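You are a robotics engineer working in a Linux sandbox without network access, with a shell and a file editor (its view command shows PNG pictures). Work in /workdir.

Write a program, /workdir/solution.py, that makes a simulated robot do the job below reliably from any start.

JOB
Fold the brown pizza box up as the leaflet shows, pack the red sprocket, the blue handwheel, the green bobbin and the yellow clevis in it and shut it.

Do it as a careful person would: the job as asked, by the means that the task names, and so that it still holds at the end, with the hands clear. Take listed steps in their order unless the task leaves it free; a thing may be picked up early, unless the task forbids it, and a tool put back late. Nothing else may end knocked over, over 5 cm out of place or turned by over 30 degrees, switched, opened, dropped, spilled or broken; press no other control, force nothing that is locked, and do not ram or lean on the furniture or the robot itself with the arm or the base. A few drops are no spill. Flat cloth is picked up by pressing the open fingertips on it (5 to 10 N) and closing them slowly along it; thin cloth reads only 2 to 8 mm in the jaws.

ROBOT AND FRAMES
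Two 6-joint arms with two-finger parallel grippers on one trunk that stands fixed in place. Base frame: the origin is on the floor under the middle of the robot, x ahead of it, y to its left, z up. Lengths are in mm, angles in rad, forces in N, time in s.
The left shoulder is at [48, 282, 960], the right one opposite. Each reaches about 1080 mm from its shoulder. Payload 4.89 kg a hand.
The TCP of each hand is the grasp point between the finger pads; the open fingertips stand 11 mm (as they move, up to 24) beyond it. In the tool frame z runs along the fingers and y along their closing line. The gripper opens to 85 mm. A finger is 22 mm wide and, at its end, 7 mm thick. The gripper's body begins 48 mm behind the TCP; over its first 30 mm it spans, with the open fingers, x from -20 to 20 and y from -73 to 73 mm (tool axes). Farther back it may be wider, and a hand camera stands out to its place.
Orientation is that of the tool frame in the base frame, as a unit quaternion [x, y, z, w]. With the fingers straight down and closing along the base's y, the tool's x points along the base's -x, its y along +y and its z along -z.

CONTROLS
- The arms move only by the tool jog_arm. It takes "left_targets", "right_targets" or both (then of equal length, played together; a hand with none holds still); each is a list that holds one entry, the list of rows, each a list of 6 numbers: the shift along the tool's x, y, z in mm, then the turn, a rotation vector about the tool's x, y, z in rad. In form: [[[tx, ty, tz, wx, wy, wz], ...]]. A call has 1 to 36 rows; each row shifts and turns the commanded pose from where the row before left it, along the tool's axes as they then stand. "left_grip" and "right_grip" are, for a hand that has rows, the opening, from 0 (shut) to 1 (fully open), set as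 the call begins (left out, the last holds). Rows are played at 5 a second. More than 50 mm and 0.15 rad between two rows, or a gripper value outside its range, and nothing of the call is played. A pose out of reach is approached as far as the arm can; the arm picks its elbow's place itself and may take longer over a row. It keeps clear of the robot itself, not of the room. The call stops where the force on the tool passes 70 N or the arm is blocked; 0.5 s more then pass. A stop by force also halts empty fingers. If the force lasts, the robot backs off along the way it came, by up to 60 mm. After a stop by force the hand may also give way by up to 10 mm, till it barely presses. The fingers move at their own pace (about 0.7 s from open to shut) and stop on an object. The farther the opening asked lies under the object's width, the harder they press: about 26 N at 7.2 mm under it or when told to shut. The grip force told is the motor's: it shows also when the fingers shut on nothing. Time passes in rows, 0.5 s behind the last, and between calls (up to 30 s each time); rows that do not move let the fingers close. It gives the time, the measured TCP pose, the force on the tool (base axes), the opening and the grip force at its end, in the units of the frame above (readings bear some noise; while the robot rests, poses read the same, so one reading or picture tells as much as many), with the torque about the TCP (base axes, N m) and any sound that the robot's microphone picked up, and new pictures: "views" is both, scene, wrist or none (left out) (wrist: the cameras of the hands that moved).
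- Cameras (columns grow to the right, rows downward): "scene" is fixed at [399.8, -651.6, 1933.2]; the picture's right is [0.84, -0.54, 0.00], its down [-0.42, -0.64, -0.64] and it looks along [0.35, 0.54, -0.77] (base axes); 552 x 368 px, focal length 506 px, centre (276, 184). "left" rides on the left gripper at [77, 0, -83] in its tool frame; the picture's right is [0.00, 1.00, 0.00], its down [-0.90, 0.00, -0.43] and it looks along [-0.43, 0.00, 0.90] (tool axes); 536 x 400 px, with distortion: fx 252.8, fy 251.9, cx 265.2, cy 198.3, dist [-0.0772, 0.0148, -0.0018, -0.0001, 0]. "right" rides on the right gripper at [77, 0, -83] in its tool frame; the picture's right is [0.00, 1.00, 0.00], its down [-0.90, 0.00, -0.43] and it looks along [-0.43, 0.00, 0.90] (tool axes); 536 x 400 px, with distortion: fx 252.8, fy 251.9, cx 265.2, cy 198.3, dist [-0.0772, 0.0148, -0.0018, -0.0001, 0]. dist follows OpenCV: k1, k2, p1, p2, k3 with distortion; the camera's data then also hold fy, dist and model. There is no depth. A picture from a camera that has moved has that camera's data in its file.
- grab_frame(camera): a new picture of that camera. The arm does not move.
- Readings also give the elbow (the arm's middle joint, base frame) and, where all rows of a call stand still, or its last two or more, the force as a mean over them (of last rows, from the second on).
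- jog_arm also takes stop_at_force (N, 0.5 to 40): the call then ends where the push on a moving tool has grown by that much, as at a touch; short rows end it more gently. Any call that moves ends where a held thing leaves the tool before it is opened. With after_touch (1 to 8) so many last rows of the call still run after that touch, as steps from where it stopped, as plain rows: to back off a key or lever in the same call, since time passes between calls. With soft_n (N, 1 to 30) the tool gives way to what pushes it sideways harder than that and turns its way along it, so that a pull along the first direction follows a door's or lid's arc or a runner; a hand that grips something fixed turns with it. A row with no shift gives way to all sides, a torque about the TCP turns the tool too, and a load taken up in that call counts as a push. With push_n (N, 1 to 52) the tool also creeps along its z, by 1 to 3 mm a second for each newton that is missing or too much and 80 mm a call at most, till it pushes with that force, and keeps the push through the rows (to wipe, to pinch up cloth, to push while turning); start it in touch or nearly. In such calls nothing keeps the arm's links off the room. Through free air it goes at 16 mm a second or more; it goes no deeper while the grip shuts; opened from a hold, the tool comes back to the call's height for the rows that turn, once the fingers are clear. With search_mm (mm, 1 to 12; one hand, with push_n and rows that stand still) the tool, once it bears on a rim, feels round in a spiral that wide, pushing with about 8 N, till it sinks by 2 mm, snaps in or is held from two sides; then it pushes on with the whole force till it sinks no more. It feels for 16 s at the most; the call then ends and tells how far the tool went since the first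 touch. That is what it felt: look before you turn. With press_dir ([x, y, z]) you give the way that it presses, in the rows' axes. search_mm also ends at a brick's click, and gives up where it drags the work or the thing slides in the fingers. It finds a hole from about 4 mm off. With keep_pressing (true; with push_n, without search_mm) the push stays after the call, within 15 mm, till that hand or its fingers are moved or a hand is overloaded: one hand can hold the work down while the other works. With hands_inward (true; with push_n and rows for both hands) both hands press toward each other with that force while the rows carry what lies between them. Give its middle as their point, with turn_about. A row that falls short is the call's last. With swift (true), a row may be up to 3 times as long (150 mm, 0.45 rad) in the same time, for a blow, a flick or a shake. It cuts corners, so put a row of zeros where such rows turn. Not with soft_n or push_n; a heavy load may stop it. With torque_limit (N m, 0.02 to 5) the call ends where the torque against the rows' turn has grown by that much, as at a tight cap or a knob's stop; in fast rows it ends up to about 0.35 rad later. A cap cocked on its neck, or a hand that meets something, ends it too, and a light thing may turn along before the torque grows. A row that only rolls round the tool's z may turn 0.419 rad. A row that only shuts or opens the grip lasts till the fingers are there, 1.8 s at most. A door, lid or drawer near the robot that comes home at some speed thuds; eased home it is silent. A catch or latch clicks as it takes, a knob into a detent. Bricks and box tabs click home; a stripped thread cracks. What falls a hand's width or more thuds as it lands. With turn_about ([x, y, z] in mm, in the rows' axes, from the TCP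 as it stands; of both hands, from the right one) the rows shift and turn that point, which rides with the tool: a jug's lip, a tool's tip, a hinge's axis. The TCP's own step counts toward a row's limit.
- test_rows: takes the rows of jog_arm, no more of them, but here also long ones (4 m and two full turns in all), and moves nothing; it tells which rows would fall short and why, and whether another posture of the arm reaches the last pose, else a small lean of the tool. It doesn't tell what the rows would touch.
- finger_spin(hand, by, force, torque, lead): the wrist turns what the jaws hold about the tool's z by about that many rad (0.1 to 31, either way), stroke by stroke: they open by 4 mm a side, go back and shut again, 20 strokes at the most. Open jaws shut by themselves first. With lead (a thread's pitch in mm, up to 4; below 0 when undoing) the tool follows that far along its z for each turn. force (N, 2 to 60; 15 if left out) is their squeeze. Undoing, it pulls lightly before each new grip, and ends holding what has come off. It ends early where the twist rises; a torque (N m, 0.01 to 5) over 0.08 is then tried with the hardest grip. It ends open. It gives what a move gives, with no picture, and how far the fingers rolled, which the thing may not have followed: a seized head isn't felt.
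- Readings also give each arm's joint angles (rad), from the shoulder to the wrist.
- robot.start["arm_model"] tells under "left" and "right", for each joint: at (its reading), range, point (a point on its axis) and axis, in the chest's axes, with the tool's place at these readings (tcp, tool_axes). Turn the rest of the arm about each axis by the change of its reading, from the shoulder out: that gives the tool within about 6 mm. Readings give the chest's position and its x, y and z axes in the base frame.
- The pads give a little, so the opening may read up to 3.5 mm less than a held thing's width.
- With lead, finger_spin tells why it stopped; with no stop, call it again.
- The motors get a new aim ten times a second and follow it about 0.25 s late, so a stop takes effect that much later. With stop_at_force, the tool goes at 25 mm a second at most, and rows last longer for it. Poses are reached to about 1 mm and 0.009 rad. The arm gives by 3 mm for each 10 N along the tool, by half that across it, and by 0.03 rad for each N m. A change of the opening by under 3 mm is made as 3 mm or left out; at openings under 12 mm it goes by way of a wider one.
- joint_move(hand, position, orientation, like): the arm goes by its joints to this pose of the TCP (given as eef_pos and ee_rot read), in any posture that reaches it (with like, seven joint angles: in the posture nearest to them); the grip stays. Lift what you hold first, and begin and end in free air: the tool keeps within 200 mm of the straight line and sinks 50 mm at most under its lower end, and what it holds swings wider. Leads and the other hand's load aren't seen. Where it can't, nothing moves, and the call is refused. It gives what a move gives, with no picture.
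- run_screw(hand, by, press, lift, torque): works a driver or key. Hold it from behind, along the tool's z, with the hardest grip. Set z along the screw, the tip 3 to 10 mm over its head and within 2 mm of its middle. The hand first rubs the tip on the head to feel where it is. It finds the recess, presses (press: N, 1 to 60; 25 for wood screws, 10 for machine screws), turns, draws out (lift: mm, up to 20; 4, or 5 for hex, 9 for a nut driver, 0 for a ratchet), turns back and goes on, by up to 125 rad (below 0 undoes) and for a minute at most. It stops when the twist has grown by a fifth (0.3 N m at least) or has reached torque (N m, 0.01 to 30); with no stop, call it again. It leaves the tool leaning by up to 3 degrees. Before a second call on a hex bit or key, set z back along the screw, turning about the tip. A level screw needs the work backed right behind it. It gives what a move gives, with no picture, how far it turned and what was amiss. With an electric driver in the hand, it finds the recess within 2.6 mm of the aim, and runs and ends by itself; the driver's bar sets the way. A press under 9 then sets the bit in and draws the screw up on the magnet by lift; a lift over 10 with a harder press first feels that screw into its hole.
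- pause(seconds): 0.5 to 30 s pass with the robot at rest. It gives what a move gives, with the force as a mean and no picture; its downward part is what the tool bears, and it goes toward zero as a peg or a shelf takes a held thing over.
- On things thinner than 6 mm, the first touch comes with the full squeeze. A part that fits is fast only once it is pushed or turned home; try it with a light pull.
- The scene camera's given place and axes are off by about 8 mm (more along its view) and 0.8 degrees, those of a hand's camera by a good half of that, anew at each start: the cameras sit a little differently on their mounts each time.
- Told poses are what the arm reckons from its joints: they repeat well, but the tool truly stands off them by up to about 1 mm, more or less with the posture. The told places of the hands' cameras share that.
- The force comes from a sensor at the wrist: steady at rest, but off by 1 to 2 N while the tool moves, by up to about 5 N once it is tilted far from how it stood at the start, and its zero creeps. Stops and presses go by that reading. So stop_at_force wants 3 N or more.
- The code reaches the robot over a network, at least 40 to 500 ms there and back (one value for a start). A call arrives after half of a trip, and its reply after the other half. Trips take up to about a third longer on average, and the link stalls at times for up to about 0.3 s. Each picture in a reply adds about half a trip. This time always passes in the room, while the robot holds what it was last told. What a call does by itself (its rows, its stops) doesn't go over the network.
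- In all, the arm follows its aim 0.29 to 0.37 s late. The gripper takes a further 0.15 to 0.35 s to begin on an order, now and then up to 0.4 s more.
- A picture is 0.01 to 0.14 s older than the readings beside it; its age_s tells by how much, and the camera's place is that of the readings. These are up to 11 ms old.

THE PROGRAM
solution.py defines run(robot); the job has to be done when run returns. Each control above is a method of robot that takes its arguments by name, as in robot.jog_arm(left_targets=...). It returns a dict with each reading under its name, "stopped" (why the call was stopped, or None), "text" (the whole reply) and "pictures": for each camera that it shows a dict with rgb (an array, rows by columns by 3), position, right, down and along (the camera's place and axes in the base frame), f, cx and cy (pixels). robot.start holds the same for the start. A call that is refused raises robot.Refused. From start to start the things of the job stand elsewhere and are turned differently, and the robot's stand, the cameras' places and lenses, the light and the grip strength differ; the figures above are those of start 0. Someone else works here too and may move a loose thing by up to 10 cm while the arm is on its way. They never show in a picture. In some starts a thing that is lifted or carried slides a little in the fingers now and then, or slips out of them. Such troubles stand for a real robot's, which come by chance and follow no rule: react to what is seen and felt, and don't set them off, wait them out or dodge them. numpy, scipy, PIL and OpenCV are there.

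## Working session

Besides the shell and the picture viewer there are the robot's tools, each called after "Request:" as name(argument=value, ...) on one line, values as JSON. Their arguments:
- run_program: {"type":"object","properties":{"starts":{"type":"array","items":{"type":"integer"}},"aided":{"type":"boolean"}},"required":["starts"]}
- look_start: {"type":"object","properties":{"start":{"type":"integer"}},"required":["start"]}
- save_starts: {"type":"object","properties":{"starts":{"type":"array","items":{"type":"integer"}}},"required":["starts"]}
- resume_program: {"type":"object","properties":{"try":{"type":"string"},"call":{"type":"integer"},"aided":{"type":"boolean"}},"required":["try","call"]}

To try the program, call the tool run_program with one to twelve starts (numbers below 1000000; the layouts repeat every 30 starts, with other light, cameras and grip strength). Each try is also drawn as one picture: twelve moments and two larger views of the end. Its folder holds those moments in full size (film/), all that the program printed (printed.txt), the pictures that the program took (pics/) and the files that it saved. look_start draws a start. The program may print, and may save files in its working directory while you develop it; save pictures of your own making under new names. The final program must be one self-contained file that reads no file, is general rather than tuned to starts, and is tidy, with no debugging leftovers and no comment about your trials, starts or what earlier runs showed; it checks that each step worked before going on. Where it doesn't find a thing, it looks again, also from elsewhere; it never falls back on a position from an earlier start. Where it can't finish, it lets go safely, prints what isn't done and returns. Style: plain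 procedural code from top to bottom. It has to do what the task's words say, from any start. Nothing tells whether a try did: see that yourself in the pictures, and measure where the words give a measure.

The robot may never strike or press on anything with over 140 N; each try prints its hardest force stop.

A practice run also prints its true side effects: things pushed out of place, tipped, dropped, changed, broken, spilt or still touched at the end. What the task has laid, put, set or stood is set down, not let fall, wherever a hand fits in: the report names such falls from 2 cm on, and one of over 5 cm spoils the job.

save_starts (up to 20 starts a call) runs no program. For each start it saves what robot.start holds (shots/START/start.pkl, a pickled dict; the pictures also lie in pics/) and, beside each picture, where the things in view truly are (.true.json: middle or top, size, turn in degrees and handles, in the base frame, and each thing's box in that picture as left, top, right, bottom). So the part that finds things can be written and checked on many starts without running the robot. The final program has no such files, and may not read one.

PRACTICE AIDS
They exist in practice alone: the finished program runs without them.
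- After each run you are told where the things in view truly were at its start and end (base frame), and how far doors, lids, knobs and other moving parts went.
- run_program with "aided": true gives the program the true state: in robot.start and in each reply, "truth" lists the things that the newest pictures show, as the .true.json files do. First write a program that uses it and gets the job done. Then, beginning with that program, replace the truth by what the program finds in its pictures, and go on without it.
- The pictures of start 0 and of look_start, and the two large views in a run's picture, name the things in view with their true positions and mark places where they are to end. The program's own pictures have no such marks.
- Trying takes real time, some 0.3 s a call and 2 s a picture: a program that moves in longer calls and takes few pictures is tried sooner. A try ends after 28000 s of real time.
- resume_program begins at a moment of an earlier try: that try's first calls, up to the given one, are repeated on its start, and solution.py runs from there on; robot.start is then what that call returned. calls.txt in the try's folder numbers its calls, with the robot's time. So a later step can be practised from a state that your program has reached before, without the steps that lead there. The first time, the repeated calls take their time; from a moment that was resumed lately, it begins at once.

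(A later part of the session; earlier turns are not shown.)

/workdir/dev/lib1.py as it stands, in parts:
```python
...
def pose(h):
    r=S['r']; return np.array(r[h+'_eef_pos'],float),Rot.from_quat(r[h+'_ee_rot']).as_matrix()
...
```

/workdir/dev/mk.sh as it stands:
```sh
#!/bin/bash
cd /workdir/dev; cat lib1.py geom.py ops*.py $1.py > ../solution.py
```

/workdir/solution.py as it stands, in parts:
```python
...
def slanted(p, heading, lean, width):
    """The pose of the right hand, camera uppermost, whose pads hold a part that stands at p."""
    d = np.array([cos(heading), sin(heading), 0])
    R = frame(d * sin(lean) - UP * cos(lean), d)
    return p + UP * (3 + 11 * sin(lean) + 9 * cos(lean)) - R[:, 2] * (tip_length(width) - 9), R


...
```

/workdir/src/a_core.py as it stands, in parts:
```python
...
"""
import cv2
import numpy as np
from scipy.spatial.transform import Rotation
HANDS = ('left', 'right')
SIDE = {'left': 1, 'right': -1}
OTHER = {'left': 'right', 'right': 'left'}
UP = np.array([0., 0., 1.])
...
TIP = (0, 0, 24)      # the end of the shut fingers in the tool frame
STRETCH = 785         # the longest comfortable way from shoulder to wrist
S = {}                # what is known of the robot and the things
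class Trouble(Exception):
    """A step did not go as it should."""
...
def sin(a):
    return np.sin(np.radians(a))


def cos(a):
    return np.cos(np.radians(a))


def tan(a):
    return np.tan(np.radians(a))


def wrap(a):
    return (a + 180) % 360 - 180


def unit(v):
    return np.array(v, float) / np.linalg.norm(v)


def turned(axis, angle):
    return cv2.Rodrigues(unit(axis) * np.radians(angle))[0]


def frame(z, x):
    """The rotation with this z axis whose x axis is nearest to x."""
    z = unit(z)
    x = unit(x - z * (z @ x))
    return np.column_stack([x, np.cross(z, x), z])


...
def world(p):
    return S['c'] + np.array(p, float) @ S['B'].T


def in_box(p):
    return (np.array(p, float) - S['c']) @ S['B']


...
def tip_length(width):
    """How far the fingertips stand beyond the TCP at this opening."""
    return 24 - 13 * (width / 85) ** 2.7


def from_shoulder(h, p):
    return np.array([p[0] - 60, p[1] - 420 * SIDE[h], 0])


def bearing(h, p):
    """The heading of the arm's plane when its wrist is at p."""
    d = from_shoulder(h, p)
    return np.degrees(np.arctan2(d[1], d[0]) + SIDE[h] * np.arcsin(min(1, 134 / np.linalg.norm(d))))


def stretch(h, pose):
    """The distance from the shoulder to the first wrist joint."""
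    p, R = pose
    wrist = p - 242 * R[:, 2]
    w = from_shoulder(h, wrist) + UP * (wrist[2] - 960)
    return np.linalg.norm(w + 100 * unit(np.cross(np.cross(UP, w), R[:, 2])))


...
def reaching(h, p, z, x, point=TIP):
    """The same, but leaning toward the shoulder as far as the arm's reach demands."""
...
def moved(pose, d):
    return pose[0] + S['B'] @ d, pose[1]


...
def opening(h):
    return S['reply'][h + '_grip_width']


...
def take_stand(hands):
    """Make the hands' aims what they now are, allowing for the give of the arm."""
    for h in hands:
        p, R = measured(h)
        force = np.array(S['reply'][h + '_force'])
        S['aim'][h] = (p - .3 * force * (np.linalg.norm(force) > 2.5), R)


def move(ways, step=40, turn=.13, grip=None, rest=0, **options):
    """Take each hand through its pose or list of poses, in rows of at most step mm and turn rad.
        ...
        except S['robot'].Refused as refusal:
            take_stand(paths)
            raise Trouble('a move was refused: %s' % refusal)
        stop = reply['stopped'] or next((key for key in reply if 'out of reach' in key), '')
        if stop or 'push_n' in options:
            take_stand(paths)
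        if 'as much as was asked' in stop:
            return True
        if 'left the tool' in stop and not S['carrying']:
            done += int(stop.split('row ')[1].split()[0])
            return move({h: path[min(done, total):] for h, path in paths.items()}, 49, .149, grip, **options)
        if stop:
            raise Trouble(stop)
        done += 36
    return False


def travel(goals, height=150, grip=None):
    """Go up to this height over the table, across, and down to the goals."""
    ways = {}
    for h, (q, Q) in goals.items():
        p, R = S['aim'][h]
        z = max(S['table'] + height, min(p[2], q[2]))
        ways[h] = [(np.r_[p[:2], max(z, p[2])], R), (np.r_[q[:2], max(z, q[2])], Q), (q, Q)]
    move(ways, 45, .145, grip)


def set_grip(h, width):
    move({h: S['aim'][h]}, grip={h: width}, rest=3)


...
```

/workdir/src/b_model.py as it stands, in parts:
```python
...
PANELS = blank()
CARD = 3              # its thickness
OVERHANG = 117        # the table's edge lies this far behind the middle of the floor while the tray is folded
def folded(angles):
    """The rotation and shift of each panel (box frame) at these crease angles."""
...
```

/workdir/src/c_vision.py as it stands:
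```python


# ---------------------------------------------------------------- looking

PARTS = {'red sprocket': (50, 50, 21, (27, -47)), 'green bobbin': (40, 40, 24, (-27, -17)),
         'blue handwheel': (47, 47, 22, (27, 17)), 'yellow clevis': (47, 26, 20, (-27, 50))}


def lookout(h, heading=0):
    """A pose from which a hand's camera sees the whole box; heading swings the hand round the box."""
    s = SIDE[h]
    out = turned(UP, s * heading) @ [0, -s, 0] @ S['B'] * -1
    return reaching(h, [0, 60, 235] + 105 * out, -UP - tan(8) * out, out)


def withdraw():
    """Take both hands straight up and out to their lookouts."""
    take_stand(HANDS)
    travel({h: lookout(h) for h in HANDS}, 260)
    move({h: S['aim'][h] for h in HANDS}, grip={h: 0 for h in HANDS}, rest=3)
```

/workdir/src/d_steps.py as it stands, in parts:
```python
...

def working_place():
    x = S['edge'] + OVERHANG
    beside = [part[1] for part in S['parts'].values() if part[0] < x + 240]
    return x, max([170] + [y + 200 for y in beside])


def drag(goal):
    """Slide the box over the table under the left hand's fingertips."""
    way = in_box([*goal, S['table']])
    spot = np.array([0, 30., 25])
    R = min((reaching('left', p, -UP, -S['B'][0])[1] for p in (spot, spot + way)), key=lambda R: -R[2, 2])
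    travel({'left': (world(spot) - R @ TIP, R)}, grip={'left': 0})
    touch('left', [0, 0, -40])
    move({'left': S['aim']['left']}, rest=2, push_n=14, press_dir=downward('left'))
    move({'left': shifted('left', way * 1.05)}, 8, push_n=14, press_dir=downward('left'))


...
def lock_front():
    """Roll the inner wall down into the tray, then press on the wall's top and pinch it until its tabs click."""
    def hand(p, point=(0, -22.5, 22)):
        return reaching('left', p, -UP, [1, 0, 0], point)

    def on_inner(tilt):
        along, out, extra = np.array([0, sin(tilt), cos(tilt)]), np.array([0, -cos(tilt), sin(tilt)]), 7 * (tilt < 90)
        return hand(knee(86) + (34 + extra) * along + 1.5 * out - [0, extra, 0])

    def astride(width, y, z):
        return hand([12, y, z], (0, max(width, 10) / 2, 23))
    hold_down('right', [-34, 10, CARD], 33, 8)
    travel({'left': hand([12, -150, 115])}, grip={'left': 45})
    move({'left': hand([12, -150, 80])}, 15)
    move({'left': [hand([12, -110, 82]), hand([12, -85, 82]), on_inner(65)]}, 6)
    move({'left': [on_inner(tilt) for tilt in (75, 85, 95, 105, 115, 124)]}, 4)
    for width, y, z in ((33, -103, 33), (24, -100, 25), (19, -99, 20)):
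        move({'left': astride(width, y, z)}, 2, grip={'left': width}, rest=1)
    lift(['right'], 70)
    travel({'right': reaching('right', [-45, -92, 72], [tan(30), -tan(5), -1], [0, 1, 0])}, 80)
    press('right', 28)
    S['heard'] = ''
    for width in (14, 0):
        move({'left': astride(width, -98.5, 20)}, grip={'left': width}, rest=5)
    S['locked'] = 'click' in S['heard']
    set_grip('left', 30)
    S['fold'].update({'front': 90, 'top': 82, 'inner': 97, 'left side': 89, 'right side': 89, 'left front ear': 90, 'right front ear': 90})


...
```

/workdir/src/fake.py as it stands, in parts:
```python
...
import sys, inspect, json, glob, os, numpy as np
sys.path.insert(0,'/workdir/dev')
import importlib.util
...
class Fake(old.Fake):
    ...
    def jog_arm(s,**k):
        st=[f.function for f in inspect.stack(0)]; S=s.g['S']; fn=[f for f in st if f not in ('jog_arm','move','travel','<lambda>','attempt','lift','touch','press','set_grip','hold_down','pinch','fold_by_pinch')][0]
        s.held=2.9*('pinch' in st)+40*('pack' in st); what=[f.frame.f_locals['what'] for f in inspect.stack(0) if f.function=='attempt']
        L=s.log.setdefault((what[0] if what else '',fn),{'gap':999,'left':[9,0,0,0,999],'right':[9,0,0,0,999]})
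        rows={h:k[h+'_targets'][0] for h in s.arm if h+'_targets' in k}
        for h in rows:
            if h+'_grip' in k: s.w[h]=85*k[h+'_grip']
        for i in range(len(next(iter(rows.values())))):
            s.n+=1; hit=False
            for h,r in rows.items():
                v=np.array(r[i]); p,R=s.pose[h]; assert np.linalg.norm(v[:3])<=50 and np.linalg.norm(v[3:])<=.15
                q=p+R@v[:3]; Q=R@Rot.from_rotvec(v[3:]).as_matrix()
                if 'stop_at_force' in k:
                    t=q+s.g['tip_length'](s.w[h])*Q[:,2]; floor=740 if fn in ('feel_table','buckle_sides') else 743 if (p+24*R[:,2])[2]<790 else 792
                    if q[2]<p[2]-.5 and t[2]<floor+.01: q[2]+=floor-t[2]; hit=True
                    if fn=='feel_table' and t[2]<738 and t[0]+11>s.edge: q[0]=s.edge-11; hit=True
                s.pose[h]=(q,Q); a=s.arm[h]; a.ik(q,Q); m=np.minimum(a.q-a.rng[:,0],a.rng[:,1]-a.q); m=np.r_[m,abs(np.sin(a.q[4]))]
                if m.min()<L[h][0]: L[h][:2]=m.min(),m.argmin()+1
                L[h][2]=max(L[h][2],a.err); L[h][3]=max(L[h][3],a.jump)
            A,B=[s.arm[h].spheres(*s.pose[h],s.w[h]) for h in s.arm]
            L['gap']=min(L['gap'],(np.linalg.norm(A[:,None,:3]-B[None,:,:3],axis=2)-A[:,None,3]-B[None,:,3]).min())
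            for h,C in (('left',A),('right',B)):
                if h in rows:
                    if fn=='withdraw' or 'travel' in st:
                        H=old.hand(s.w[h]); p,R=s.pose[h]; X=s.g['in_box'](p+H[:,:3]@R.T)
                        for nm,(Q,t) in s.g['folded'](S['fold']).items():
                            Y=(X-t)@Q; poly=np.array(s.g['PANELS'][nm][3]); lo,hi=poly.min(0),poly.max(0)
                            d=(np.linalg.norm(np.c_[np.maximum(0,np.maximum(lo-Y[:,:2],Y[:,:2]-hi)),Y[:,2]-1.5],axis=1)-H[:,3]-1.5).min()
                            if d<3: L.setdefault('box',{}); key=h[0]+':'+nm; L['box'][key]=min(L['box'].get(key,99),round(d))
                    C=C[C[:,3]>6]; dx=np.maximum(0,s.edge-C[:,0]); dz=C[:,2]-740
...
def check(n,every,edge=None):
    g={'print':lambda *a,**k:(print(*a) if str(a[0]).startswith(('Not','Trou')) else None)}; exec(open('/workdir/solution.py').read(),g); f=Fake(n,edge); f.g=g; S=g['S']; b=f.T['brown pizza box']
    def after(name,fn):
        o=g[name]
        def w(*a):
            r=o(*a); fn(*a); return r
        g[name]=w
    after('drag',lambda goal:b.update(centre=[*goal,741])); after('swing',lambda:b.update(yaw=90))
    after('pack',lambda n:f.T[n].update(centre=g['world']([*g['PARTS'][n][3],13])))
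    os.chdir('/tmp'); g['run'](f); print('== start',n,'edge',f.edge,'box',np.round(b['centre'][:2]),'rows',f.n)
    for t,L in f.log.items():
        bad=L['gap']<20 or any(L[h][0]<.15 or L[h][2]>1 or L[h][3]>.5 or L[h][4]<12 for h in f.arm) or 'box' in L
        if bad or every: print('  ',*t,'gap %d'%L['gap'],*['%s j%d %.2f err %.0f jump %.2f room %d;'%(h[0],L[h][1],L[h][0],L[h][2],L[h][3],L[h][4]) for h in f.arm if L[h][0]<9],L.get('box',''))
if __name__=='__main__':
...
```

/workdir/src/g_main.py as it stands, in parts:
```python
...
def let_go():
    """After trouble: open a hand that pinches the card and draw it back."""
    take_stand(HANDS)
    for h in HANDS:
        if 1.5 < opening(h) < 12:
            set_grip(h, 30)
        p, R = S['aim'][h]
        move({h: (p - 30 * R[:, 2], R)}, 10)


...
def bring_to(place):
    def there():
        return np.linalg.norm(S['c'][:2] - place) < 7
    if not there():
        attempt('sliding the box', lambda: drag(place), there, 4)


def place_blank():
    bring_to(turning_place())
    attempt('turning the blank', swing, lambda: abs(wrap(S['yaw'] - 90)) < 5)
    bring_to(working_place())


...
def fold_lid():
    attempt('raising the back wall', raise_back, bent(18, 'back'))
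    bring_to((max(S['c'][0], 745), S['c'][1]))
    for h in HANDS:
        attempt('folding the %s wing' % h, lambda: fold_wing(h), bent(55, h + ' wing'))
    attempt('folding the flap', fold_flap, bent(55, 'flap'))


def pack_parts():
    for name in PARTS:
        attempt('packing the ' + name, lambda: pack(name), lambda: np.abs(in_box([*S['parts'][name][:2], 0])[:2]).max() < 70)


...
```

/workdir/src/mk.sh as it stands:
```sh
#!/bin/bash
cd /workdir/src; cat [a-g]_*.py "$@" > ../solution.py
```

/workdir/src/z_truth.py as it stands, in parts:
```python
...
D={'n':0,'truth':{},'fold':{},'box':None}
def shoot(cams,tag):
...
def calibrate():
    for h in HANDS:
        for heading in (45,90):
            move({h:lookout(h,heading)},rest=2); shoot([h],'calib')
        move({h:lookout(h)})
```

View /workdir/start0/pics/000_scene.png

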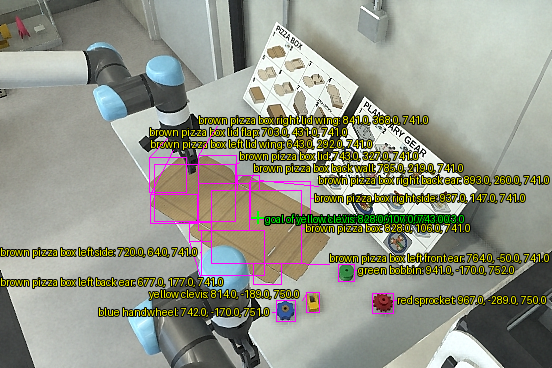

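```bash
cd /workdir/src && python3 - <<'P'
s=open('c_vision.py').read()
s=s.replace("out = turned(UP, s * heading) @ [0, -s, 0] @ S['B'] * -1","out = turned(UP, s * heading) @ [0, s, 0] @ S['B']")
open('c_vision.py','w').write(s)
P
echo '{}' > edges.json; ./mk.sh z_truth.py; time python3 fake.py 0:615; python3 - <<'P'
import json,glob,pickle,numpy as np
for n in range(30):
    T={}
    for f in glob.glob(f'/workdir/shots/{n}/pics/*.true.json'):
        for t in json.load(open(f))['things']: T[t['name']]=t
    b=T['brown pizza box']; c=pickle.load(open(f'/workdir/shots/{n}/start.pkl','rb'))['pictures']['scene']['position']
    print(n,[int(v) for v in b['centre'][:2]],int(b['yaw']),'cam',np.round(c[:2]).astype(int),[[int(v) for v in T[k]['centre'][:2]] for k in ('red sprocket','blue handwheel','green bobbin','yellow clevis') if k in T])
P
```

```text
== start 0 edge 615.0 box [745. 170.] rows 2810
   sliding the box drag gap -2 l j3 0.95 err 0 jump 0.15 room 39; 
   folding the right front ear withdraw gap 26 l j3 0.09 err 0 jump 0.41 room 113; r j7 0.99 err 0 jump 0.08 room 62; 
   raising the front wall raise_front gap 117 l j7 0.60 err 0 jump 0.10 room 9; r j2 0.97 err 0 jump 0.08 room 26; 
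   bending the inner wall curl_front gap 12 l j3 0.75 err 0 jump 0.22 room 53; r j7 0.89 err 0 jump 0.17 room 24; 
   locking the front wall lock_front gap -19 l j3 0.60 err 0 jump 0.21 room 49; r j3 0.81 err 0 jump 0.17 room 24; 
   locking the front wall withdraw gap -21 l j3 0.81 err 0 jump 0.10 room 99; r j3 0.60 err 0 jump 0.11 room 111; 
   packing the red sprocket pack gap 9 r j6 0.31 err 0 jump 0.13 room 0; 
   packing the red sprocket withdraw gap 9 l j7 0.99 err 0 jump 0.00 room 269; r j6 0.31 err 0 jump 0.11 room 166; 
   packing the green bobbin pack gap 55 r j6 0.31 err 0 jump 0.15 room -10; 
   packing the blue handwheel pack gap -1 r j6 0.31 err 0 jump 0.14 room 36; 
   packing the blue handwheel withdraw gap -1 l j7 0.99 err 0 jump 0.00 room 269; r j3 0.22 err 0 jump 0.16 room 169; 
0 [828, 106] 21 cam [ 400 -652] [[967, -289], [742, -170], [941, -170], [814, -189]]
1 [764, 226] 179 cam [ 531 1035] [[987, -257], [756, -287], [860, -199], [948, -154]]
2 [750, 283] 169 cam [-100  896] [[897, -191], [793, -195], [828, -88], [917, -58]]
3 [734, 290] -9 cam [ 268 1127] [[804, -68], [759, -161], [659, -136], [870, -176]]
4 [815, 321] 172 cam [ 584 -380] [[768, -124], [879, -164], [979, -115], [827, -283]]
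5 [769, 277] 45 cam [ -50 -537] [[665, -114], [858, -168], [686, -241], [984, 13]]
6 [853, 205] 161 cam [626 681] [[950, -266], [684, -207], [722, -370], [887, -184]]
7 [769, 187] -154 cam [466 526] [[685, -353], [807, -215], [953, -301], [890, -222]]
8 [861, 324] 175 cam [ 436 -367] [[701, -133], [970, -128], [804, -230], [830, -138]]
9 [832, 260] 178 cam [ 610 1000] [[697, -174], [869, -219], [966, -133], [633, -141]]
10 [816, 100] 180 cam [554 857] [[877, -410], [683, -230], [699, -351], [973, -253]]
11 [843, 250] -12 cam [ 580 1072] [[599, -63], [741, -89], [603, 72], [869, -197]]
12 [796, 249] -28 cam [586 704] [[941, -323], [822, -314], [753, -211], [957, -217]]
13 [823, 154] -10 cam [ 473 -704] [[663, -125], [796, -170], [939, -164], [795, -266]]
14 [754, 258] 179 cam [660 946] [[752, -290], [741, -184], [637, -269], [946, -158]]
15 [757, 225] -11 cam [225 761] [[681, -155], [764, -78], [863, -169], [855, -65]]
16 [774, 99] 23 cam [681 961] [[831, -237], [734, -294], [728, -365], [914, -193]]
17 [806, 233] 165 cam [602 540] [[1003, -400], [1025, -158], [820, -320], [827, -404]]
18 [827, 311] -9 cam [105 907] [[687, -186], [776, -342], [825, -182], [794, -252]]
19 [828, 152] -7 cam [313 809] [[965, -243], [746, -127], [712, -200], [973, -141]]
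20 [812, 127] 25 cam [516 912] [[691, -219], [848, -276], [791, -374], [938, -279]]
21 [813, 338] 9 cam [596 936] [[657, -185], [714, -281], [760, -174], [805, -251]]
22 [782, 210] -7 cam [492 750] [[893, -278], [936, -361], [1038, -207], [748, -296]]
23 [829, 167] -1 cam [578 936] [[845, -310], [809, -193], [914, -186], [1059, -183]]
24 [736, 334] -174 cam [ 532 -516] [[872, -241], [775, -147], [668, -189], [841, -120]]
25 [777, 298] 29 cam [213 866] [[630, -98], [871, -238], [740, -199], [873, -160]]
26 [744, 269] 14 cam [ 316 1182] [[685, -93], [635, -197], [822, -99], [939, -157]]
27 [754, 166] -26 cam [-118  968] [[732, -98], [871, -208], [886, -132], [662, -178]]
28 [811, 158] -19 cam [ 184 -437] [[711, -174], [831, -137], [941, -140], [637, -92]]
29 [742, 283] -162 cam [433 812] [[661, -295], [769, -174], [876, -296], [910, -198]]
real	0m34.638s
user	0m30.993s
sys	0m3.578s
```

```bash
cd /workdir && cat dev/ops3.py dev/e16.py; sed -n 1,200p dev/ops4.py | grep -n "def pack" -A32; cat dev/e17.py
```

```text
def prop(h,x,y,n=25,side=15,back=25):
    s=SIDE[h]
    travel(**{h:reaching(h,np.array([x,y,25]),[-s*tan(side),-tan(back),-1],[0,1,0],(0,0,24))},grip={h:0}); holddown(h,n)
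def front_up():
    L=55; z=[-sin(L),0,-cos(L)]; X=[-cos(L),0,sin(L)]; O=(11,0,24)
    def at(a,x=70,r=82,under=17):
        d=np.array([0,-cos(a),sin(a)]); n=np.array([0,sin(a),cos(a)])
        return reaching('left',np.array([x,-96.5,1.5])+r*d-n*(1.5+under*cos(a)**2+7*sin(a)),z,X,O)
    travel(right=tip([0,230,15],[tan(15),0,-1],[0,1,0]),left=reaching('left',np.array([115,-165,23]),z,X,O),grip={'left':0,'right':0})
    move(right=shift('right',[0,-3,-46]),step=4,hold=2); see('seesaw')
    move(left=shift('left',[-45,0,0]),step=8)
    move(right=shift('right',[0,3,46]),step=5); see('propped')
    prop('right',10,42,side=20,back=22); see('held')
    move(left=[at(a) for a in range(30,91,6)],step=8); log('up','left',O)
    S['robot'].pause(seconds=5); see('up')
    move(left=[at(a) for a in range(90,39,-10)]+[at(40,120),tip([150,-160,130],z,X,O)],step=15); locate('front up'); S['fold']['front']=52
def knee(a,b=8):
    return np.array([12,-96.5-49*cos(a)-6.7*cos(a+b),1.5+49*sin(a)+6.7*sin(a+b)])
def curl(h='left'):
    s=SIDE[h]
    def at(a,psi,r=17,dy=0):
        d=np.array([0,sin(psi),cos(psi)]); return tip(knee(a)+r*d+[0,dy,0],-d,[s,0,0])
    def wide(y): return reaching(h,np.array([12,y,66]),-UP,[s,0,0],(0,s*42.5,11))
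    travel(**{h:wide(-178)},grip={h:1},height=140)
    move(**{h:at(90,0,dy=0)},step=8); see('around')
    move(**{h:at(90,0)},grip={h:0},hold=4); log('pinched',h); see()
    move(**{h:[at(80,3),at(70,7),at(60,15),at(54,25),at(52,38),at(52,52)]},step=4,turn=.08); log('curled',h); see()
    S['robot'].pause(seconds=5)
    move(**{h:[at(52,30),at(54,10)]},step=6); see('back')
    move(**{h:at(54,10)},grip={h:45/85},hold=3); move(**{h:at(54,10,r=75)}); locate('curl'); S['fold']['inner']=46
def roll(h='left'):
    s=SIDE[h]; w=45; O=(0,-s*w/2,22)
    def at(p,off=O): return reaching(h,np.array(p,float),-UP,[s,0,0],off)
    def arc(psi,r=34): 
        d=np.array([0,sin(psi),cos(psi)]); n=np.array([0,-cos(psi),sin(psi)]); k=7*(psi<90)
        return at(knee(86)+(r+k)*d+1.5*n-[0,k,0])
    move(**{h:[at([12,-150,115]),at([12,-150,80])]},grip={h:w/85},step=15); see('outside')
    move(**{h:[at([12,-110,82]),at([12,-85,82]),arc(65)]},step=6); log('65',h,O); see()
    move(**{h:[arc(a) for a in (75,85,95,105,115,124)]},step=4); log('124',h,O); see()
    def jaws(g,z,y): return at([12,y,z],(0,s*max(g,10)/2,23))
    for g,z,y in ((33,33,-103),(24,25,-100),(19,20,-99)):
        move(**{h:jaws(g,z,y)},grip={h:g/85},step=2,hold=1); log('pinch',h,(0,s*g/2,23)); see()
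    rise('right',by=70)
    travel(right=reaching('right',np.array([-45,-92,72]),[tan(30),-tan(5),-1],[0,1,0],(0,0,24)),height=80)
    move(right=shift('right',[0,0,-20]),stop_at_force=4)
    move(right=S['cmd']['right'],hold=8,push_n=28,press_dir=pdir('right',-UP),keep_pressing=True); log('press','right'); see()
    for g in (14,0):
        move(**{h:jaws(g,20,-98.5)},grip={h:g/85},hold=5); log('pinch',h); see()
    move(**{h:S['cmd'][h]},grip={h:30/85},hold=3); rise('right',h,by=80)
    S['fold'].update({'front':90,'top':85,'inner':95,'side+':89,'side-':89,'front ear+':90,'front ear-':90}); locate('rolled')
def run(robot):
    init(robot); locate('start'); S['fold']={k+s:a for s in '+-' for k,a in (('side',82),('front ear',85),('back ear',85))}; S['fold']['front']=52
    rise('right',by=90)
    hold_base('right',-34,10,side=33,back=8)
    curl()
    roll()
    rise('right',by=90)
    travel(left=park('left'),right=park('right')); locate('parked')
def run(robot):
    init(robot); locate('start'); h='left'
    def at(g): return reaching(h,np.array([12,-98.5,20]),-UP,[1,0,0],(0,max(g,10)/2,23))
    move(left=at(20),grip={h:20/85},hold=3); log('loose',h); see()
    rise('right',by=70)
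    travel(right=reaching('right',np.array([-45,-92,68]),[tan(30),-tan(5),-1],[0,1,0],(0,0,24)),height=80)
    move(right=shift('right',[0,0,-20]),stop_at_force=4); log('touch','right'); see()
    move(right=S['cmd']['right'],hold=8,push_n=25,press_dir=pdir('right',-UP),keep_pressing=True); log('press','right'); see()
    for g in (16,13,9,0):
        move(left=at(g),grip={h:g/85},hold=5); log('pinch',h); log('  ','right'); see()
    print(S['r']['text'][-500:])
    move(**{h:S['cmd'][h]},grip={h:30/85},hold=3); see('open',save='open',cams=('scene','left','right')); rise('right'); rise(h,by=80); locate('rolled',save='rolled',cams=('scene','left'))
```

```bash
cd /workdir/src && python3 - <<'P'
s=open('fake.py').read()
s=s.replace("""            L['gap']=min(L['gap'],(np.linalg.norm(A[:,None,:3]-B[None,:,:3],axis=2)-A[:,None,3]-B[None,:,3]).min())
""","""            G=np.linalg.norm(A[:,None,:3]-B[None,:,:3],axis=2)-A[:,None,3]-B[None,:,3]
            if G.min()<L['gap']:
                ia,ib=np.unravel_index(G.argmin(),G.shape); L['gap']=G.min()
                L['where']=([f.lineno for f in inspect.stack(0) if f.function==fn][0],*[tuple(int(v) for v in np.r_[(C[:3]-s.pose[h][0])@s.pose[h][1],C[3]]) for h,C in (('left',A[ia]),('right',B[ib]))]) if G.min()<20 else ''
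""")
s=s.replace("'gap %d'%L['gap'],","'gap %d'%L['gap'],L.get('where',''),")
open('fake.py','w').write(s)
P
python3 fake.py 0:615; grep -n "def lock_front" ../solution.py;  grep -n "def curl_front" ../solution.py
```

```text
== start 0 edge 615.0 box [745. 170.] rows 2810
   sliding the box drag gap -2 (373, (0, 0, -241, 42), (-45, -6, -92, 18)) l j3 0.95 err 0 jump 0.15 room 39; 
   folding the right front ear withdraw gap 26  l j3 0.09 err 0 jump 0.41 room 113; r j7 0.99 err 0 jump 0.08 room 62; 
   raising the front wall raise_front gap 117  l j7 0.60 err 0 jump 0.10 room 9; r j2 0.97 err 0 jump 0.08 room 26; 
   bending the inner wall curl_front gap 12 (515, (-45, 0, -100, 18), (-45, -6, -92, 18)) l j3 0.75 err 0 jump 0.22 room 53; r j7 0.89 err 0 jump 0.17 room 24; 
   locking the front wall lock_front gap -19 (543, (-45, 6, -108, 18), (-6, 56, -58, 7)) l j3 0.60 err 0 jump 0.21 room 49; r j3 0.81 err 0 jump 0.17 room 24; 
   locking the front wall withdraw gap -21 (325, (-45, -6, -92, 18), (0, 56, -58, 9)) l j3 0.81 err 0 jump 0.10 room 99; r j3 0.60 err 0 jump 0.11 room 111; 
   packing the red sprocket pack gap 9 (644, (-45, -6, -92, 18), (0, 0, -262, 42)) r j6 0.31 err 0 jump 0.13 room 0; 
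   packing the red sprocket withdraw gap 9 (325, (-45, 0, -100, 18), (0, 0, -237, 42)) l j7 0.99 err 0 jump 0.00 room 269; r j6 0.31 err 0 jump 0.11 room 166; 
   packing the green bobbin pack gap 55  r j6 0.31 err 0 jump 0.15 room -10; 
   packing the blue handwheel pack gap -1 (644, (-45, -6, -92, 18), (0, 0, -242, 42)) r j6 0.31 err 0 jump 0.14 room 36; 
   packing the blue handwheel withdraw gap -1 (325, (-13, 10, -24, 6), (0, -64, -63, 9)) l j7 0.99 err 0 jump 0.00 room 269; r j3 0.22 err 0 jump 0.16 room 169; 
523:def lock_front():
504:def curl_front():
```

```bash
cd /workdir/src && cat > e_pack.py <<'P'


# ---------------------------------------------------------------- packing

def packed(name):
    x, y, _ = in_box([*S['parts'][name][:2], 0])
    return abs(x) < 80 and abs(y) < 84


def slanted(p, heading, lean, width):
    """The pose of the right hand, camera uppermost, whose pads hold a part that stands at p."""
    d = np.array([cos(heading), sin(heading), 0])
    R = frame(d * sin(lean) - UP * cos(lean), d)
    return p + UP * (3 + 11 * sin(lean) + 9 * cos(lean)) - R[:, 2] * (tip_length(width) - 9), R


def room(pose, width, name):
    """How far the hand keeps from the box's walls and from all parts but the named one."""
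    up = np.arange(0, 90, 5)
    out = np.interp(up, [0, 18, 25, 43, 70, 90], [width / 2 + 7, width / 2 + 8, width / 2 + 13, width / 2 + 23, 72, 75])
    points = [(x, s * y, tip_length(width) - z) for x in (-11, 0, 11) for s in (1, -1) for y, z in zip(out, up)]
    points = pose[0] + np.array(points + [(x, y, -75) for x in (60, 80, 100) for y in (-25, 0, 25)]) @ pose[1].T
    gaps = []
    for panel, (R, t) in folded(S['fold']).items():
        if panel != 'floor':
            q, outline = (in_box(points) - t) @ R, np.array(PANELS[panel][3])
            beyond = np.maximum(0, np.maximum(outline.min(0) - q[:, :2], q[:, :2] - outline.max(0)))
            gaps.append(np.linalg.norm(np.c_[beyond, q[:, 2] - CARD / 2], axis=1).min() - CARD / 2)
    for other, part in S['parts'].items():
        if other != name:
            beside = np.linalg.norm(points[:, :2] - part[:2], axis=1) - PARTS[other].long / 2
            gaps.append(np.maximum(beside, points[:, 2] - S['table'] - 30).min())
    return min(gaps)


def plan_grasp(name):
    """The heading, lean and width of the best grasp that reaches both the part and the box."""
    long, short = PARTS[name].long, PARTS[name].short
    part, options = S['parts'][name], []
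    p, q = np.r_[part[:2], S['table']], world([*PARTS[name].spot, 80])
    for off in range(-110, 65, 5):
        heading = bearing('right', p) + off
        turn = (heading - part[2] + 45) % 180 - 45
        width = short if turn < 45 else long
        askew = abs((turn + 45) % 90 - 45) * (long != short)
        for lean in range(0, 46, 3):
            pose = slanted(p, heading, lean, width)
            if max(stretch('right', pose), stretch('right', slanted(q, bearing('right', q) - 22, lean, width))) < STRETCH:
                too_far = max(0, (pose[0] + pose[1] @ [100, 0, -90])[0] - S['edge'] - 390)
                awkward = .05 * abs(off + 30) + 10 * (off > 0) + 60 * (abs(off) < 15) + 15 * (width > short)
                cost = lean + 2 * askew + awkward + too_far / 3 - 8 * min(6, room(pose, width + 24, name))
                options.append((cost, heading, lean, width))
                break
    if not options:
        raise Trouble('the %s is out of reach' % name)
    return min(options)[1:]


def plan_release(name, lean, width):
    """The pose that sets the part down at its spot in the box, or near it if another part lies there."""
    def pose_at(spot):
        q = world([*spot, CARD])
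        return slanted(q, bearing('right', q) - 22, lean, width)

    def cost(spot):
        gaps = [np.linalg.norm(world([*spot, 0])[:2] - part[:2]) - (PARTS[other].long + PARTS[name].long) / 2
                for other, part in S['parts'].items() if other != name]
        return np.linalg.norm(np.subtract(spot, PARTS[name].spot)) - 30 * min(3, room(pose_at(spot), width + 12, name), *gaps)
    nearby = [np.add(PARTS[name].spot, (x, y)) for x in (-3, 0, 3) for y in (-3, 0, 3)]
    return pose_at(min(nearby + [(x, y) for x in range(-48, 49, 12) for y in range(-54, 55, 12)], key=cost))


def pick(name):
    """Hover over the part until it is seen where it is expected, then take it."""
    for _ in range(5):
        expected = S['parts'][name].copy()
        heading, lean, width = plan_grasp(name)
        travel({'right': moved(slanted(np.r_[expected[:2], S['table']], heading, lean, width), 55 * UP)}, grip={'right': width + 24})
        find_part(name)
        part = S['parts'][name]
        if np.linalg.norm(part[:2] - expected[:2]) < 12 and (abs(wrap(2 * (part[2] - expected[2]))) < 20 or PARTS[name].long == PARTS[name].short):
            break
    else:
        raise Trouble('the %s is not where it was seen' % name)
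    pose = slanted(np.r_[part[:2], S['table']], heading, lean, width)
    move({'right': moved(pose, 35 * UP)})
    if move({'right': pose}, 12, stop_at_force=8):
        raise Trouble('the hand came down on something')
    set_grip('right', 0)
    if not width - 9 < opening('right') < width + 6:
        set_grip('right', 85)
        raise Trouble('the hand has no proper hold on the ' + name)
    return pose, lean, width


def pack(name):
    park('left')
    taken, lean, width = pick(name)
    release = plan_release(name, lean, width)
    S['carrying'] = True
    move({'right': [moved(taken, 75 * UP), moved(release, 75 * UP), moved(release, 22 * UP)]}, 25)
    move({'right': moved(release, -6 * UP)}, 3, stop_at_force=3)
    S['carrying'] = False
    set_grip('right', opening('right') + 13)
    move({'right': moved(release, 90 * UP)}, 15)
P
cat > c_vision.py <<'P'


# ---------------------------------------------------------------- looking

Part = namedtuple('Part', 'long short high spot')
PARTS = {'red sprocket': Part(50, 50, 21, (27, -47)), 'green bobbin': Part(40, 40, 24, (-27, -17)),
         'blue handwheel': Part(47, 47, 22, (27, 17)), 'yellow clevis': Part(47, 26, 20, (-27, 50))}


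def lookout(h, heading=0):
    """A pose from which a hand's camera sees the whole box; heading swings the hand round the box."""
    out = turned(UP, SIDE[h] * heading) @ [0, SIDE[h], 0] @ S['B']
    return reaching(h, [0, 60, 235] + 105 * out, -UP - tan(8) * out, out)


def park(h):
    """Take an idle hand well out of the other's way."""
    p, R = lookout(h)
    move({h: (p + [0, SIDE[h] * 170, 0], R)})


def withdraw():
    """Take both hands straight up and out to their lookouts."""
    take_stand(HANDS)
    travel({h: lookout(h) for h in HANDS}, 260)
    move({h: S['aim'][h] for h in HANDS}, grip={h: 0 for h in HANDS}, rest=3)
P
python3 - <<'P'
import re
def sub(f,a,b):
    s=open(f).read(); assert a in s,(f,a); open(f,'w').write(s.replace(a,b))
sub('a_core.py','import cv2\n','from collections import namedtuple\n\nimport cv2\n')
sub('d_steps.py',"    travel({'left': (world(spot) - R @ TIP, R)}","    park('right')\n    travel({'left': (world(spot) - R @ TIP, R)}")
sub('d_steps.py',"[-45, -92, 72], [tan(30), -tan(5), -1]","[-66, -92, 72], [tan(33), -tan(5), -1]")
sub('g_main.py',"lambda: np.abs(in_box([*S['parts'][name][:2], 0])[:2]).max() < 70)","lambda: packed(name), 5)")
sub('g_main.py',"    take_stand(HANDS)\n    for h in HANDS:\n","    take_stand(HANDS)\n    S['carrying'] = False\n    for h in HANDS:\n")
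sub('fake.py',"s.held=2.9*('pinch' in st)+40*('pack' in st)","s.held=2.9*('pinch' in st)+([f.frame.f_locals['width']-2 for f in inspect.stack(0) if f.function=='pick']+[40*('pack' in st)])[0]")
sub('fake.py',"g['PARTS'][n][3]","g['PARTS'][n].spot")
sub('fake.py',"if q[2]<p[2]-.5 and t[2]<floor+.01:","if fn!='pick' and q[2]<p[2]-.5 and t[2]<floor+.01:")
P
cat >> z_truth.py <<'P'
def find_part(name):
    shoot(['right'],'part '+name); t=D['truth'][name]; S['parts'][name]=np.array([*t['centre'][:2],t['yaw']])
P
./mk.sh z_truth.py; (python3 fake.py 0:615 1:580 > /tmp/f1.txt &  python3 fake.py 23:685 11:555 > /tmp/f2.txt; wait); cat /tmp/f1.txt /tmp/f2.txt
```

```text
== start 0 edge 615.0 box [745. 170.] rows 2894
   folding the right front ear withdraw gap 26  l j3 0.09 err 0 jump 0.41 room 113; r j7 0.99 err 0 jump 0.08 room 62; 
   raising the front wall raise_front gap 117  l j7 0.60 err 0 jump 0.10 room 9; r j2 0.97 err 0 jump 0.08 room 26; 
   bending the inner wall curl_front gap 12 (524, (-45, 0, -100, 18), (-45, -6, -92, 18)) l j3 0.75 err 0 jump 0.22 room 53; r j7 0.89 err 0 jump 0.17 room 24; 
   locking the front wall lock_front gap 4 (552, (-45, 0, -100, 18), (0, 56, -58, 9)) l j3 0.60 err 0 jump 0.21 room 49; r j7 0.87 err 0 jump 0.17 room 24; 
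   locking the front wall withdraw gap 3 (333, (-45, -6, -92, 18), (0, 56, -58, 9)) l j3 0.81 err 0 jump 0.10 room 99; r j3 0.72 err 0 jump 0.11 room 109; 
   packing the red sprocket pick gap 287  r j6 0.65 err 0 jump 0.12 room -8; 
   packing the green bobbin pick gap 287  r j3 0.51 err 0 jump 0.13 room 1; 
   packing the green bobbin pack gap 222  r j6 0.31 err 0 jump 0.04 room 8; 
== start 1 edge 580.0 box [745. 170.] rows 2913
   raising the front wall raise_front gap 117  l j7 0.60 err 0 jump 0.10 room 9; r j7 0.98 err 0 jump 0.08 room 26; 
   bending the inner wall curl_front gap 12 (524, (-45, 0, -100, 18), (-44, -6, -91, 18)) l j3 0.94 err 0 jump 0.22 room 53; r j7 0.89 err 0 jump 0.17 room 24; 
   locking the front wall lock_front gap 4 (552, (-45, 0, -100, 18), (0, 55, -57, 9)) l j3 0.76 err 0 jump 0.19 room 45; r j7 0.87 err 0 jump 0.17 room 24; 
   locking the front wall withdraw gap 3 (333, (-45, -6, -92, 18), (0, 55, -57, 9)) l j3 0.98 err 0 jump 0.10 room 99; r j7 0.87 err 0 jump 0.11 room 109; 
   packing the red sprocket pick gap 287  r j3 0.57 err 0 jump 0.13 room -59; 
   packing the red sprocket pack gap 178  r j6 0.31 err 0 jump 0.04 room -37; 
   packing the yellow clevis pick gap 287  r j6 0.18 err 0 jump 0.13 room -42; 
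   packing the yellow clevis pack gap 225  r j6 0.18 err 0 jump 0.12 room -35; 
== start 23 edge 685.0 box [802. 170.] rows 2870
   folding the right front ear fold_ear gap 9 (465, (-8, -119, -242, 42), (0, 0, -188, 42)) l j3 0.56 err 0 jump 0.18 room 38; r j3 0.74 err 0 jump 0.26 room 23; {'l:right side': 0, 'l:right front ear': 2}
   folding the right front ear withdraw gap 19 (333, (0, -56, -58, 9), (-6, -52, -54, 7)) l j3 0.29 err 0 jump 0.22 room 141; r j3 0.74 err 0 jump 0.09 room 62; 
   bending the inner wall curl_front gap 12 (524, (-45, 0, -100, 18), (-45, -6, -92, 18)) l j3 0.54 err 0 jump 0.23 room 53; r j3 0.74 err 0 jump 0.17 room 24; 
   locking the front wall lock_front gap 11 (552, (-45, 0, -100, 18), (0, 56, -58, 9)) l j3 0.63 err 0 jump 0.16 room 55; r j3 0.68 err 0 jump 0.17 room 24; 
   locking the front wall withdraw gap 10 (333, (-45, -5, -92, 18), (0, 56, -58, 9)) l j3 0.24 err 0 jump 0.19 room 99; r j3 0.49 err 0 jump 0.11 room 106; 
   packing the yellow clevis pick gap 287  r j6 0.22 err 0 jump 0.12 room -5; 
   packing the yellow clevis pack gap 231  r j6 0.22 err 0 jump 0.12 room 9; 
   tucking the flap in withdraw gap 68  l j3 -0.18 err 112 jump 0.30 room 137; r j3 0.72 err 0 jump 0.14 room 106; 
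Trouble while packing the red sprocket: the red sprocket is out of reach
Trouble while packing the red sprocket: the red sprocket is out of reach
Trouble while packing the red sprocket: the red sprocket is out of reach
Trouble while packing the red sprocket: the red sprocket is out of reach
Trouble while packing the red sprocket: the red sprocket is out of reach
Not done: packing the red sprocket did not work
== start 11 edge 555.0 box [745. 272.] rows 2361
   turning the blank swing gap 143  l j3 0.31 err 0 jump 0.09 room 2; r j3 0.57 err 0 jump 0.13 room 30; 
    calibrate gap 17 (924, (-44, -5, -91, 18), (-44, 6, -108, 18)) l j3 0.77 err 0 jump 0.15 room 269; r j3 0.79 err 0 jump 0.13 room 269; 
   raising the front wall raise_front gap 76  l j7 0.64 err 0 jump 0.10 room 9; r j2 0.90 err 0 jump 0.07 room 26; 
   bending the inner wall curl_front gap 12 (524, (-45, 0, -100, 18), (-45, -6, -92, 18)) l j3 0.93 err 0 jump 0.23 room 53; r j2 0.92 err 0 jump 0.19 room 24; 
   locking the front wall lock_front gap 4 (552, (-45, 0, -100, 18), (0, 56, -58, 9)) l j7 0.99 err 0 jump 0.14 room 45; r j2 0.85 err 0 jump 0.19 room 24; 
   locking the front wall withdraw gap 3 (333, (-45, -6, -92, 18), (0, 56, -58, 9)) l j7 0.99 err 0 jump 0.10 room 99; r j3 0.71 err 0 jump 0.11 room 109; 
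```

```bash
cd /workdir/src && cat > /workdir/dev/sub.py <<'P'
def sub(f,a,b):
    f='/workdir/src/'+f; s=open(f).read(); assert s.count(a)==1,(f,a,s.count(a)); open(f,'w').write(s.replace(a,b))
P
python3 - <<'P'
import sys; sys.path.insert(0,'/workdir/dev'); from sub import sub
sub('a_core.py',"""        ways[h] = [(np.r_[p[:2], max(z, p[2])], R), (np.r_[q[:2], max(z, q[2])], Q), (q, Q)]
""","""        ways[h] = [raised(h, (p, R), z), raised(h, (q, Q), z), (q, Q)]
""")
sub('a_core.py',"""def travel(goals""","""def raised(h, pose, z):
    \"\"\"The pose lifted to at least this height, and drawn toward the shoulder if it is then out of reach.\"\"\"
    p, R = np.r_[pose[0][:2], max(z, pose[0][2])], pose[1]
    while stretch(h, (p, R)) > max(STRETCH + 15, stretch(h, pose)):
        p = p - 3 * unit(from_shoulder(h, p))
    return p, R


def travel(goals""")
sub('d_steps.py',"""def working_place():
    x = S['edge'] + OVERHANG
    beside = [part[1] for part in S['parts'].values() if part[0] < x + 240]
    return x, max([170] + [y + 200 for y in beside])
""","""def beside_parts(x, gap):
    \"\"\"A place for the box at this x, as near to the middle between the arms as the parts allow.\"\"\"
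    return x, max([170] + [part[1] + gap for part in S['parts'].values() if part[0] < x + gap + 40])
""")
sub('g_main.py',"bring_to(working_place())","bring_to(beside_parts(S['edge'] + OVERHANG, 200))")
sub('g_main.py',"bring_to((max(S['c'][0], 745), S['c'][1]))","bring_to(beside_parts(max(S['c'][0], 745), 150))")
sub('z_truth.py',"        move({h:lookout(h)})","        move({h:lookout(h)})")
sub('z_truth.py',"    for h in HANDS:\n        for heading","    for h in HANDS:\n        park(OTHER[h])\n        for heading")
P
./mk.sh z_truth.py; (python3 fake.py 23:685 > /tmp/f1.txt &  python3 fake.py 11:555 > /tmp/f2.txt; wait); cat /tmp/f1.txt /tmp/f2.txt | cut -c1-150
```

```text
== start 23 edge 685.0 box [802. 170.] rows 2881
   folding the right front ear fold_ear gap 9 (472, (-8, -119, -242, 42), (0, 0, -188, 42)) l j3 0.56 err 0 jump 0.18 room 38; r j3 0.74 err 0 jump 0.
   folding the right front ear withdraw gap 8 (341, (84, -6, -94, 19), (0, -56, -58, 9)) l j3 0.49 err 0 jump 0.15 room 141; r j3 0.74 err 0 jump 0.09
   bending the inner wall curl_front gap 12 (531, (-45, 0, -100, 18), (-45, -6, -92, 18)) l j3 0.54 err 0 jump 0.23 room 53; r j3 0.74 err 0 jump 0.17
   locking the front wall lock_front gap 11 (559, (-45, 0, -100, 18), (0, 56, -58, 9)) l j3 0.63 err 0 jump 0.16 room 55; r j3 0.68 err 0 jump 0.17 ro
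   locking the front wall withdraw gap 12 (341, (-45, -5, -92, 18), (0, 56, -58, 9)) l j3 0.49 err 0 jump 0.10 room 99; r j3 0.52 err 0 jump 0.11 room
   packing the yellow clevis pick gap 287  r j6 0.22 err 0 jump 0.12 room -5; 
   packing the yellow clevis pack gap 231  r j6 0.22 err 0 jump 0.12 room 9; 
== start 11 edge 555.0 box [745. 222.] rows 3003
   turning the blank swing gap 143  l j3 0.31 err 0 jump 0.09 room 2; r j3 0.57 err 0 jump 0.13 room 30; 
   raising the front wall raise_front gap 76  l j7 0.64 err 0 jump 0.10 room 9; r j2 0.90 err 0 jump 0.07 room 26; 
   bending the inner wall curl_front gap 12 (531, (-45, 0, -100, 18), (-45, -6, -92, 18)) l j3 0.93 err 0 jump 0.23 room 53; r j2 0.92 err 0 jump 0.19
   locking the front wall lock_front gap 4 (559, (-45, 0, -100, 18), (0, 56, -58, 9)) l j7 0.99 err 0 jump 0.14 room 45; r j2 0.85 err 0 jump 0.19 roo
   locking the front wall withdraw gap 3 (341, (-45, -6, -92, 18), (0, 56, -58, 9)) l j7 0.99 err 0 jump 0.10 room 99; r j3 0.71 err 0 jump 0.11 room 
   packing the yellow clevis pick gap 287  r j6 0.62 err 0 jump 0.13 room 4; 
```

Request:
run_program(starts=[0], aided=true)

```text
start 0: the program ran to its end; ended at 574 s after 231 calls; force stops 0; side effects: none; picture: runs/030_start0/film.png
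truly, at the start (base frame, mm): brown pizza box middle [828.0, 106.0, 741.0], turned 21.0 degrees; red sprocket middle [967.0, -289.0, 750.0], turned 73.0 degrees; brown pizza box inside top [828.0, 107.0, 743.0], turned 21.0 degrees; blue handwheel middle [742.0, -170.0, 751.0], turned 142.0 degrees; green bobbin middle [941.0, -170.0, 752.0], turned -124.0 degrees; yellow clevis middle [814.0, -189.0, 750.0], turned 65.0 degrees; brown pizza box left back ear middle [677.0, 177.0, 741.0], turned to 0.0 degrees (shut 90.0, open 0.0); brown pizza box left lid wing middle [643.0, 292.0, 741.0], turned to 0.0 degrees (shut 90.0, open 0.0); brown pizza box back wall middle [785.0, 219.0, 741.0], turned to -0.0 degrees (shut 90.0, open 0.0); brown pizza box lid middle [743.0, 327.0, 741.0], turned to 0.0 degrees (shut 90.0, open 0.0); brown pizza box left side middle [720.0, 64.0, 741.0], turned to 0.0 degrees (shut 90.0, open 0.0); brown pizza box lid flap middle [703.0, 431.0, 741.0], turned to 0.0 degrees (shut 90.0, open 0.0); brown pizza box right lid wing middle [841.0, 368.0, 741.0], turned to 0.0 degrees (shut 90.0, open 0.0); brown pizza box right back ear middle [893.0, 260.0, 741.0], turned to 0.0 degrees (shut 90.0, open 0.0); brown pizza box right side middle [937.0, 147.0, 741.0], turned to 0.0 degrees (shut 90.0, open 0.0); brown pizza box left front ear middle [764.0, -50.0, 741.0], turned to -0.0 degrees (shut 90.0, open 0.0)
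truly, at the end (base frame, mm): brown pizza box middle [743.0, 162.0, 742.0], turned 88.0 degrees; red sprocket middle [967.0, -289.0, 750.0], turned 73.0 degrees; brown pizza box inside top [741.0, 162.0, 743.0], turned 88.0 degrees; blue handwheel middle [742.0, -170.0, 751.0], turned 142.0 degrees; green bobbin middle [941.0, -170.0, 752.0], turned -124.0 degrees; yellow clevis middle [814.0, -189.0, 750.0], turned 65.0 degrees; brown pizza box left back ear middle [644.0, 99.0, 769.0], turned to 83.4 degrees (shut 90.0, open 0.0); brown pizza box left side middle [740.0, 68.0, 766.0], turned to 84.5 degrees (shut 90.0, open 0.0); brown pizza box right back ear middle [648.0, 233.0, 770.0], turned to 81.7 degrees (shut 90.0, open 0.0); brown pizza box right side middle [746.0, 257.0, 766.0], turned to 82.1 degrees (shut 90.0, open 0.0); brown pizza box left front ear middle [837.0, 94.0, 769.0], turned to 84.4 degrees (shut 90.0, open 0.0); brown pizza box back wall middle [622.0, 166.0, 741.0], turned to -2.4 degrees (shut 90.0, open 0.0); brown pizza box right front ear middle [841.0, 225.0, 770.0], turned to 84.2 degrees (shut 90.0, open 0.0); brown pizza box inner wall middle [878.0, 158.0, 778.0], turned to 71.8 degrees (shut 90.0, open 0.0); brown pizza box left lid wing middle [499.0, 64.0, 732.0], turned to -0.0 degrees (shut 90.0, open 0.0); brown pizza box right lid wing middle [506.0, 276.0, 732.0], turned to -1.4 degrees (shut 90.0, open 0.0)
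truly, parts that move: brown pizza box left back ear turns from 90 (shut) to 0 (open) degrees: 0 at the start, -18.7 to 143.7 on the way, 83.4 at the end; brown pizza box left lid wing turns from 90 (shut) to 0 (open) degrees: 0 at the start, 0 to 0 on the way, -0 at the end; brown pizza box back wall turns from 90 (shut) to 0 (open) degrees: -0 at the start, -3.5 to 1.5 on the way, -2.4 at the end; brown pizza box lid turns from 90 (shut) to 0 (open) degrees: 0 at the start, -4.3 to 0 on the way, -1.5 at the end; brown pizza box left side turns from 90 (shut) to 0 (open) degrees: 0 at the start, 0 to 142.8 on the way, 84.5 at the end; brown pizza box lid flap turns from 90 (shut) to 0 (open) degrees: 0 at the start, 0 to 0 on the way, 0 at the end; brown pizza box right lid wing turns from 90 (shut) to 0 (open) degrees: 0 at the start, -1.6 to 0 on the way, -1.4 at the end; brown pizza box right back ear turns from 90 (shut) to 0 (open) degrees: 0 at the start, -9.1 to 140.2 on the way, 81.7 at the end
 0    2s survey: [828.0, 106.0] 21.0 {}
edge 638.0520000959998 table 740.200095999808
 1   22s first: [828.0, 106.0] 21.0 {}
 2   41s sliding the box: [765.0, 159.0] 18.0 {}
 3   57s sliding the box: [758.0, 167.0] 18.0 {}
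 4   80s turning the blank: [754.0, 166.0] 90.0 {}
 9  129s lifting the sides: [754.0, 166.0] 90.0 {'rs': 23, 'ls': 22}
10  161s folding the left side: [755.0, 166.0] 90.0 {'ls': 82}
11  191s folding the right side: [756.0, 167.0] 90.0 {'rs': 84, 'rbe': -6, 'rfe': -6}
12  225s folding the left back ear: [756.0, 167.0] 90.0 {'lbe': 82, 'ls': 74}
13  260s folding the right back ear: [757.0, 167.0] 90.0 {'rbe': 84, 'rs': 78}
14  300s folding the left front ear: [757.0, 167.0] 90.0 {'lfe': 84}
15  335s folding the right front ear: [757.0, 167.0] 90.0 {'rs': 75, 'rfe': 86}
16  348s squaring the sides: [757.0, 165.0] 90.0 {'rs': 84, 'ls': 82}
17  395s raising the front wall: [755.0, 164.0] 89.0 {'front': 50}
18  431s bending the inner wall: [756.0, 164.0] 89.0 {'inner': 44}
19  478s locking the front wall: [757.0, 165.0] 89.0 {'ls': 82, 'inner': 72, 'top': 38}
20  527s locking the front wall: [740.0, 166.0] 88.0 {'back': -3, 'front': 13}
21  574s locking the front wall: [743.0, 162.0] 88.0 {}
Not done: locking the front wall did not work
```

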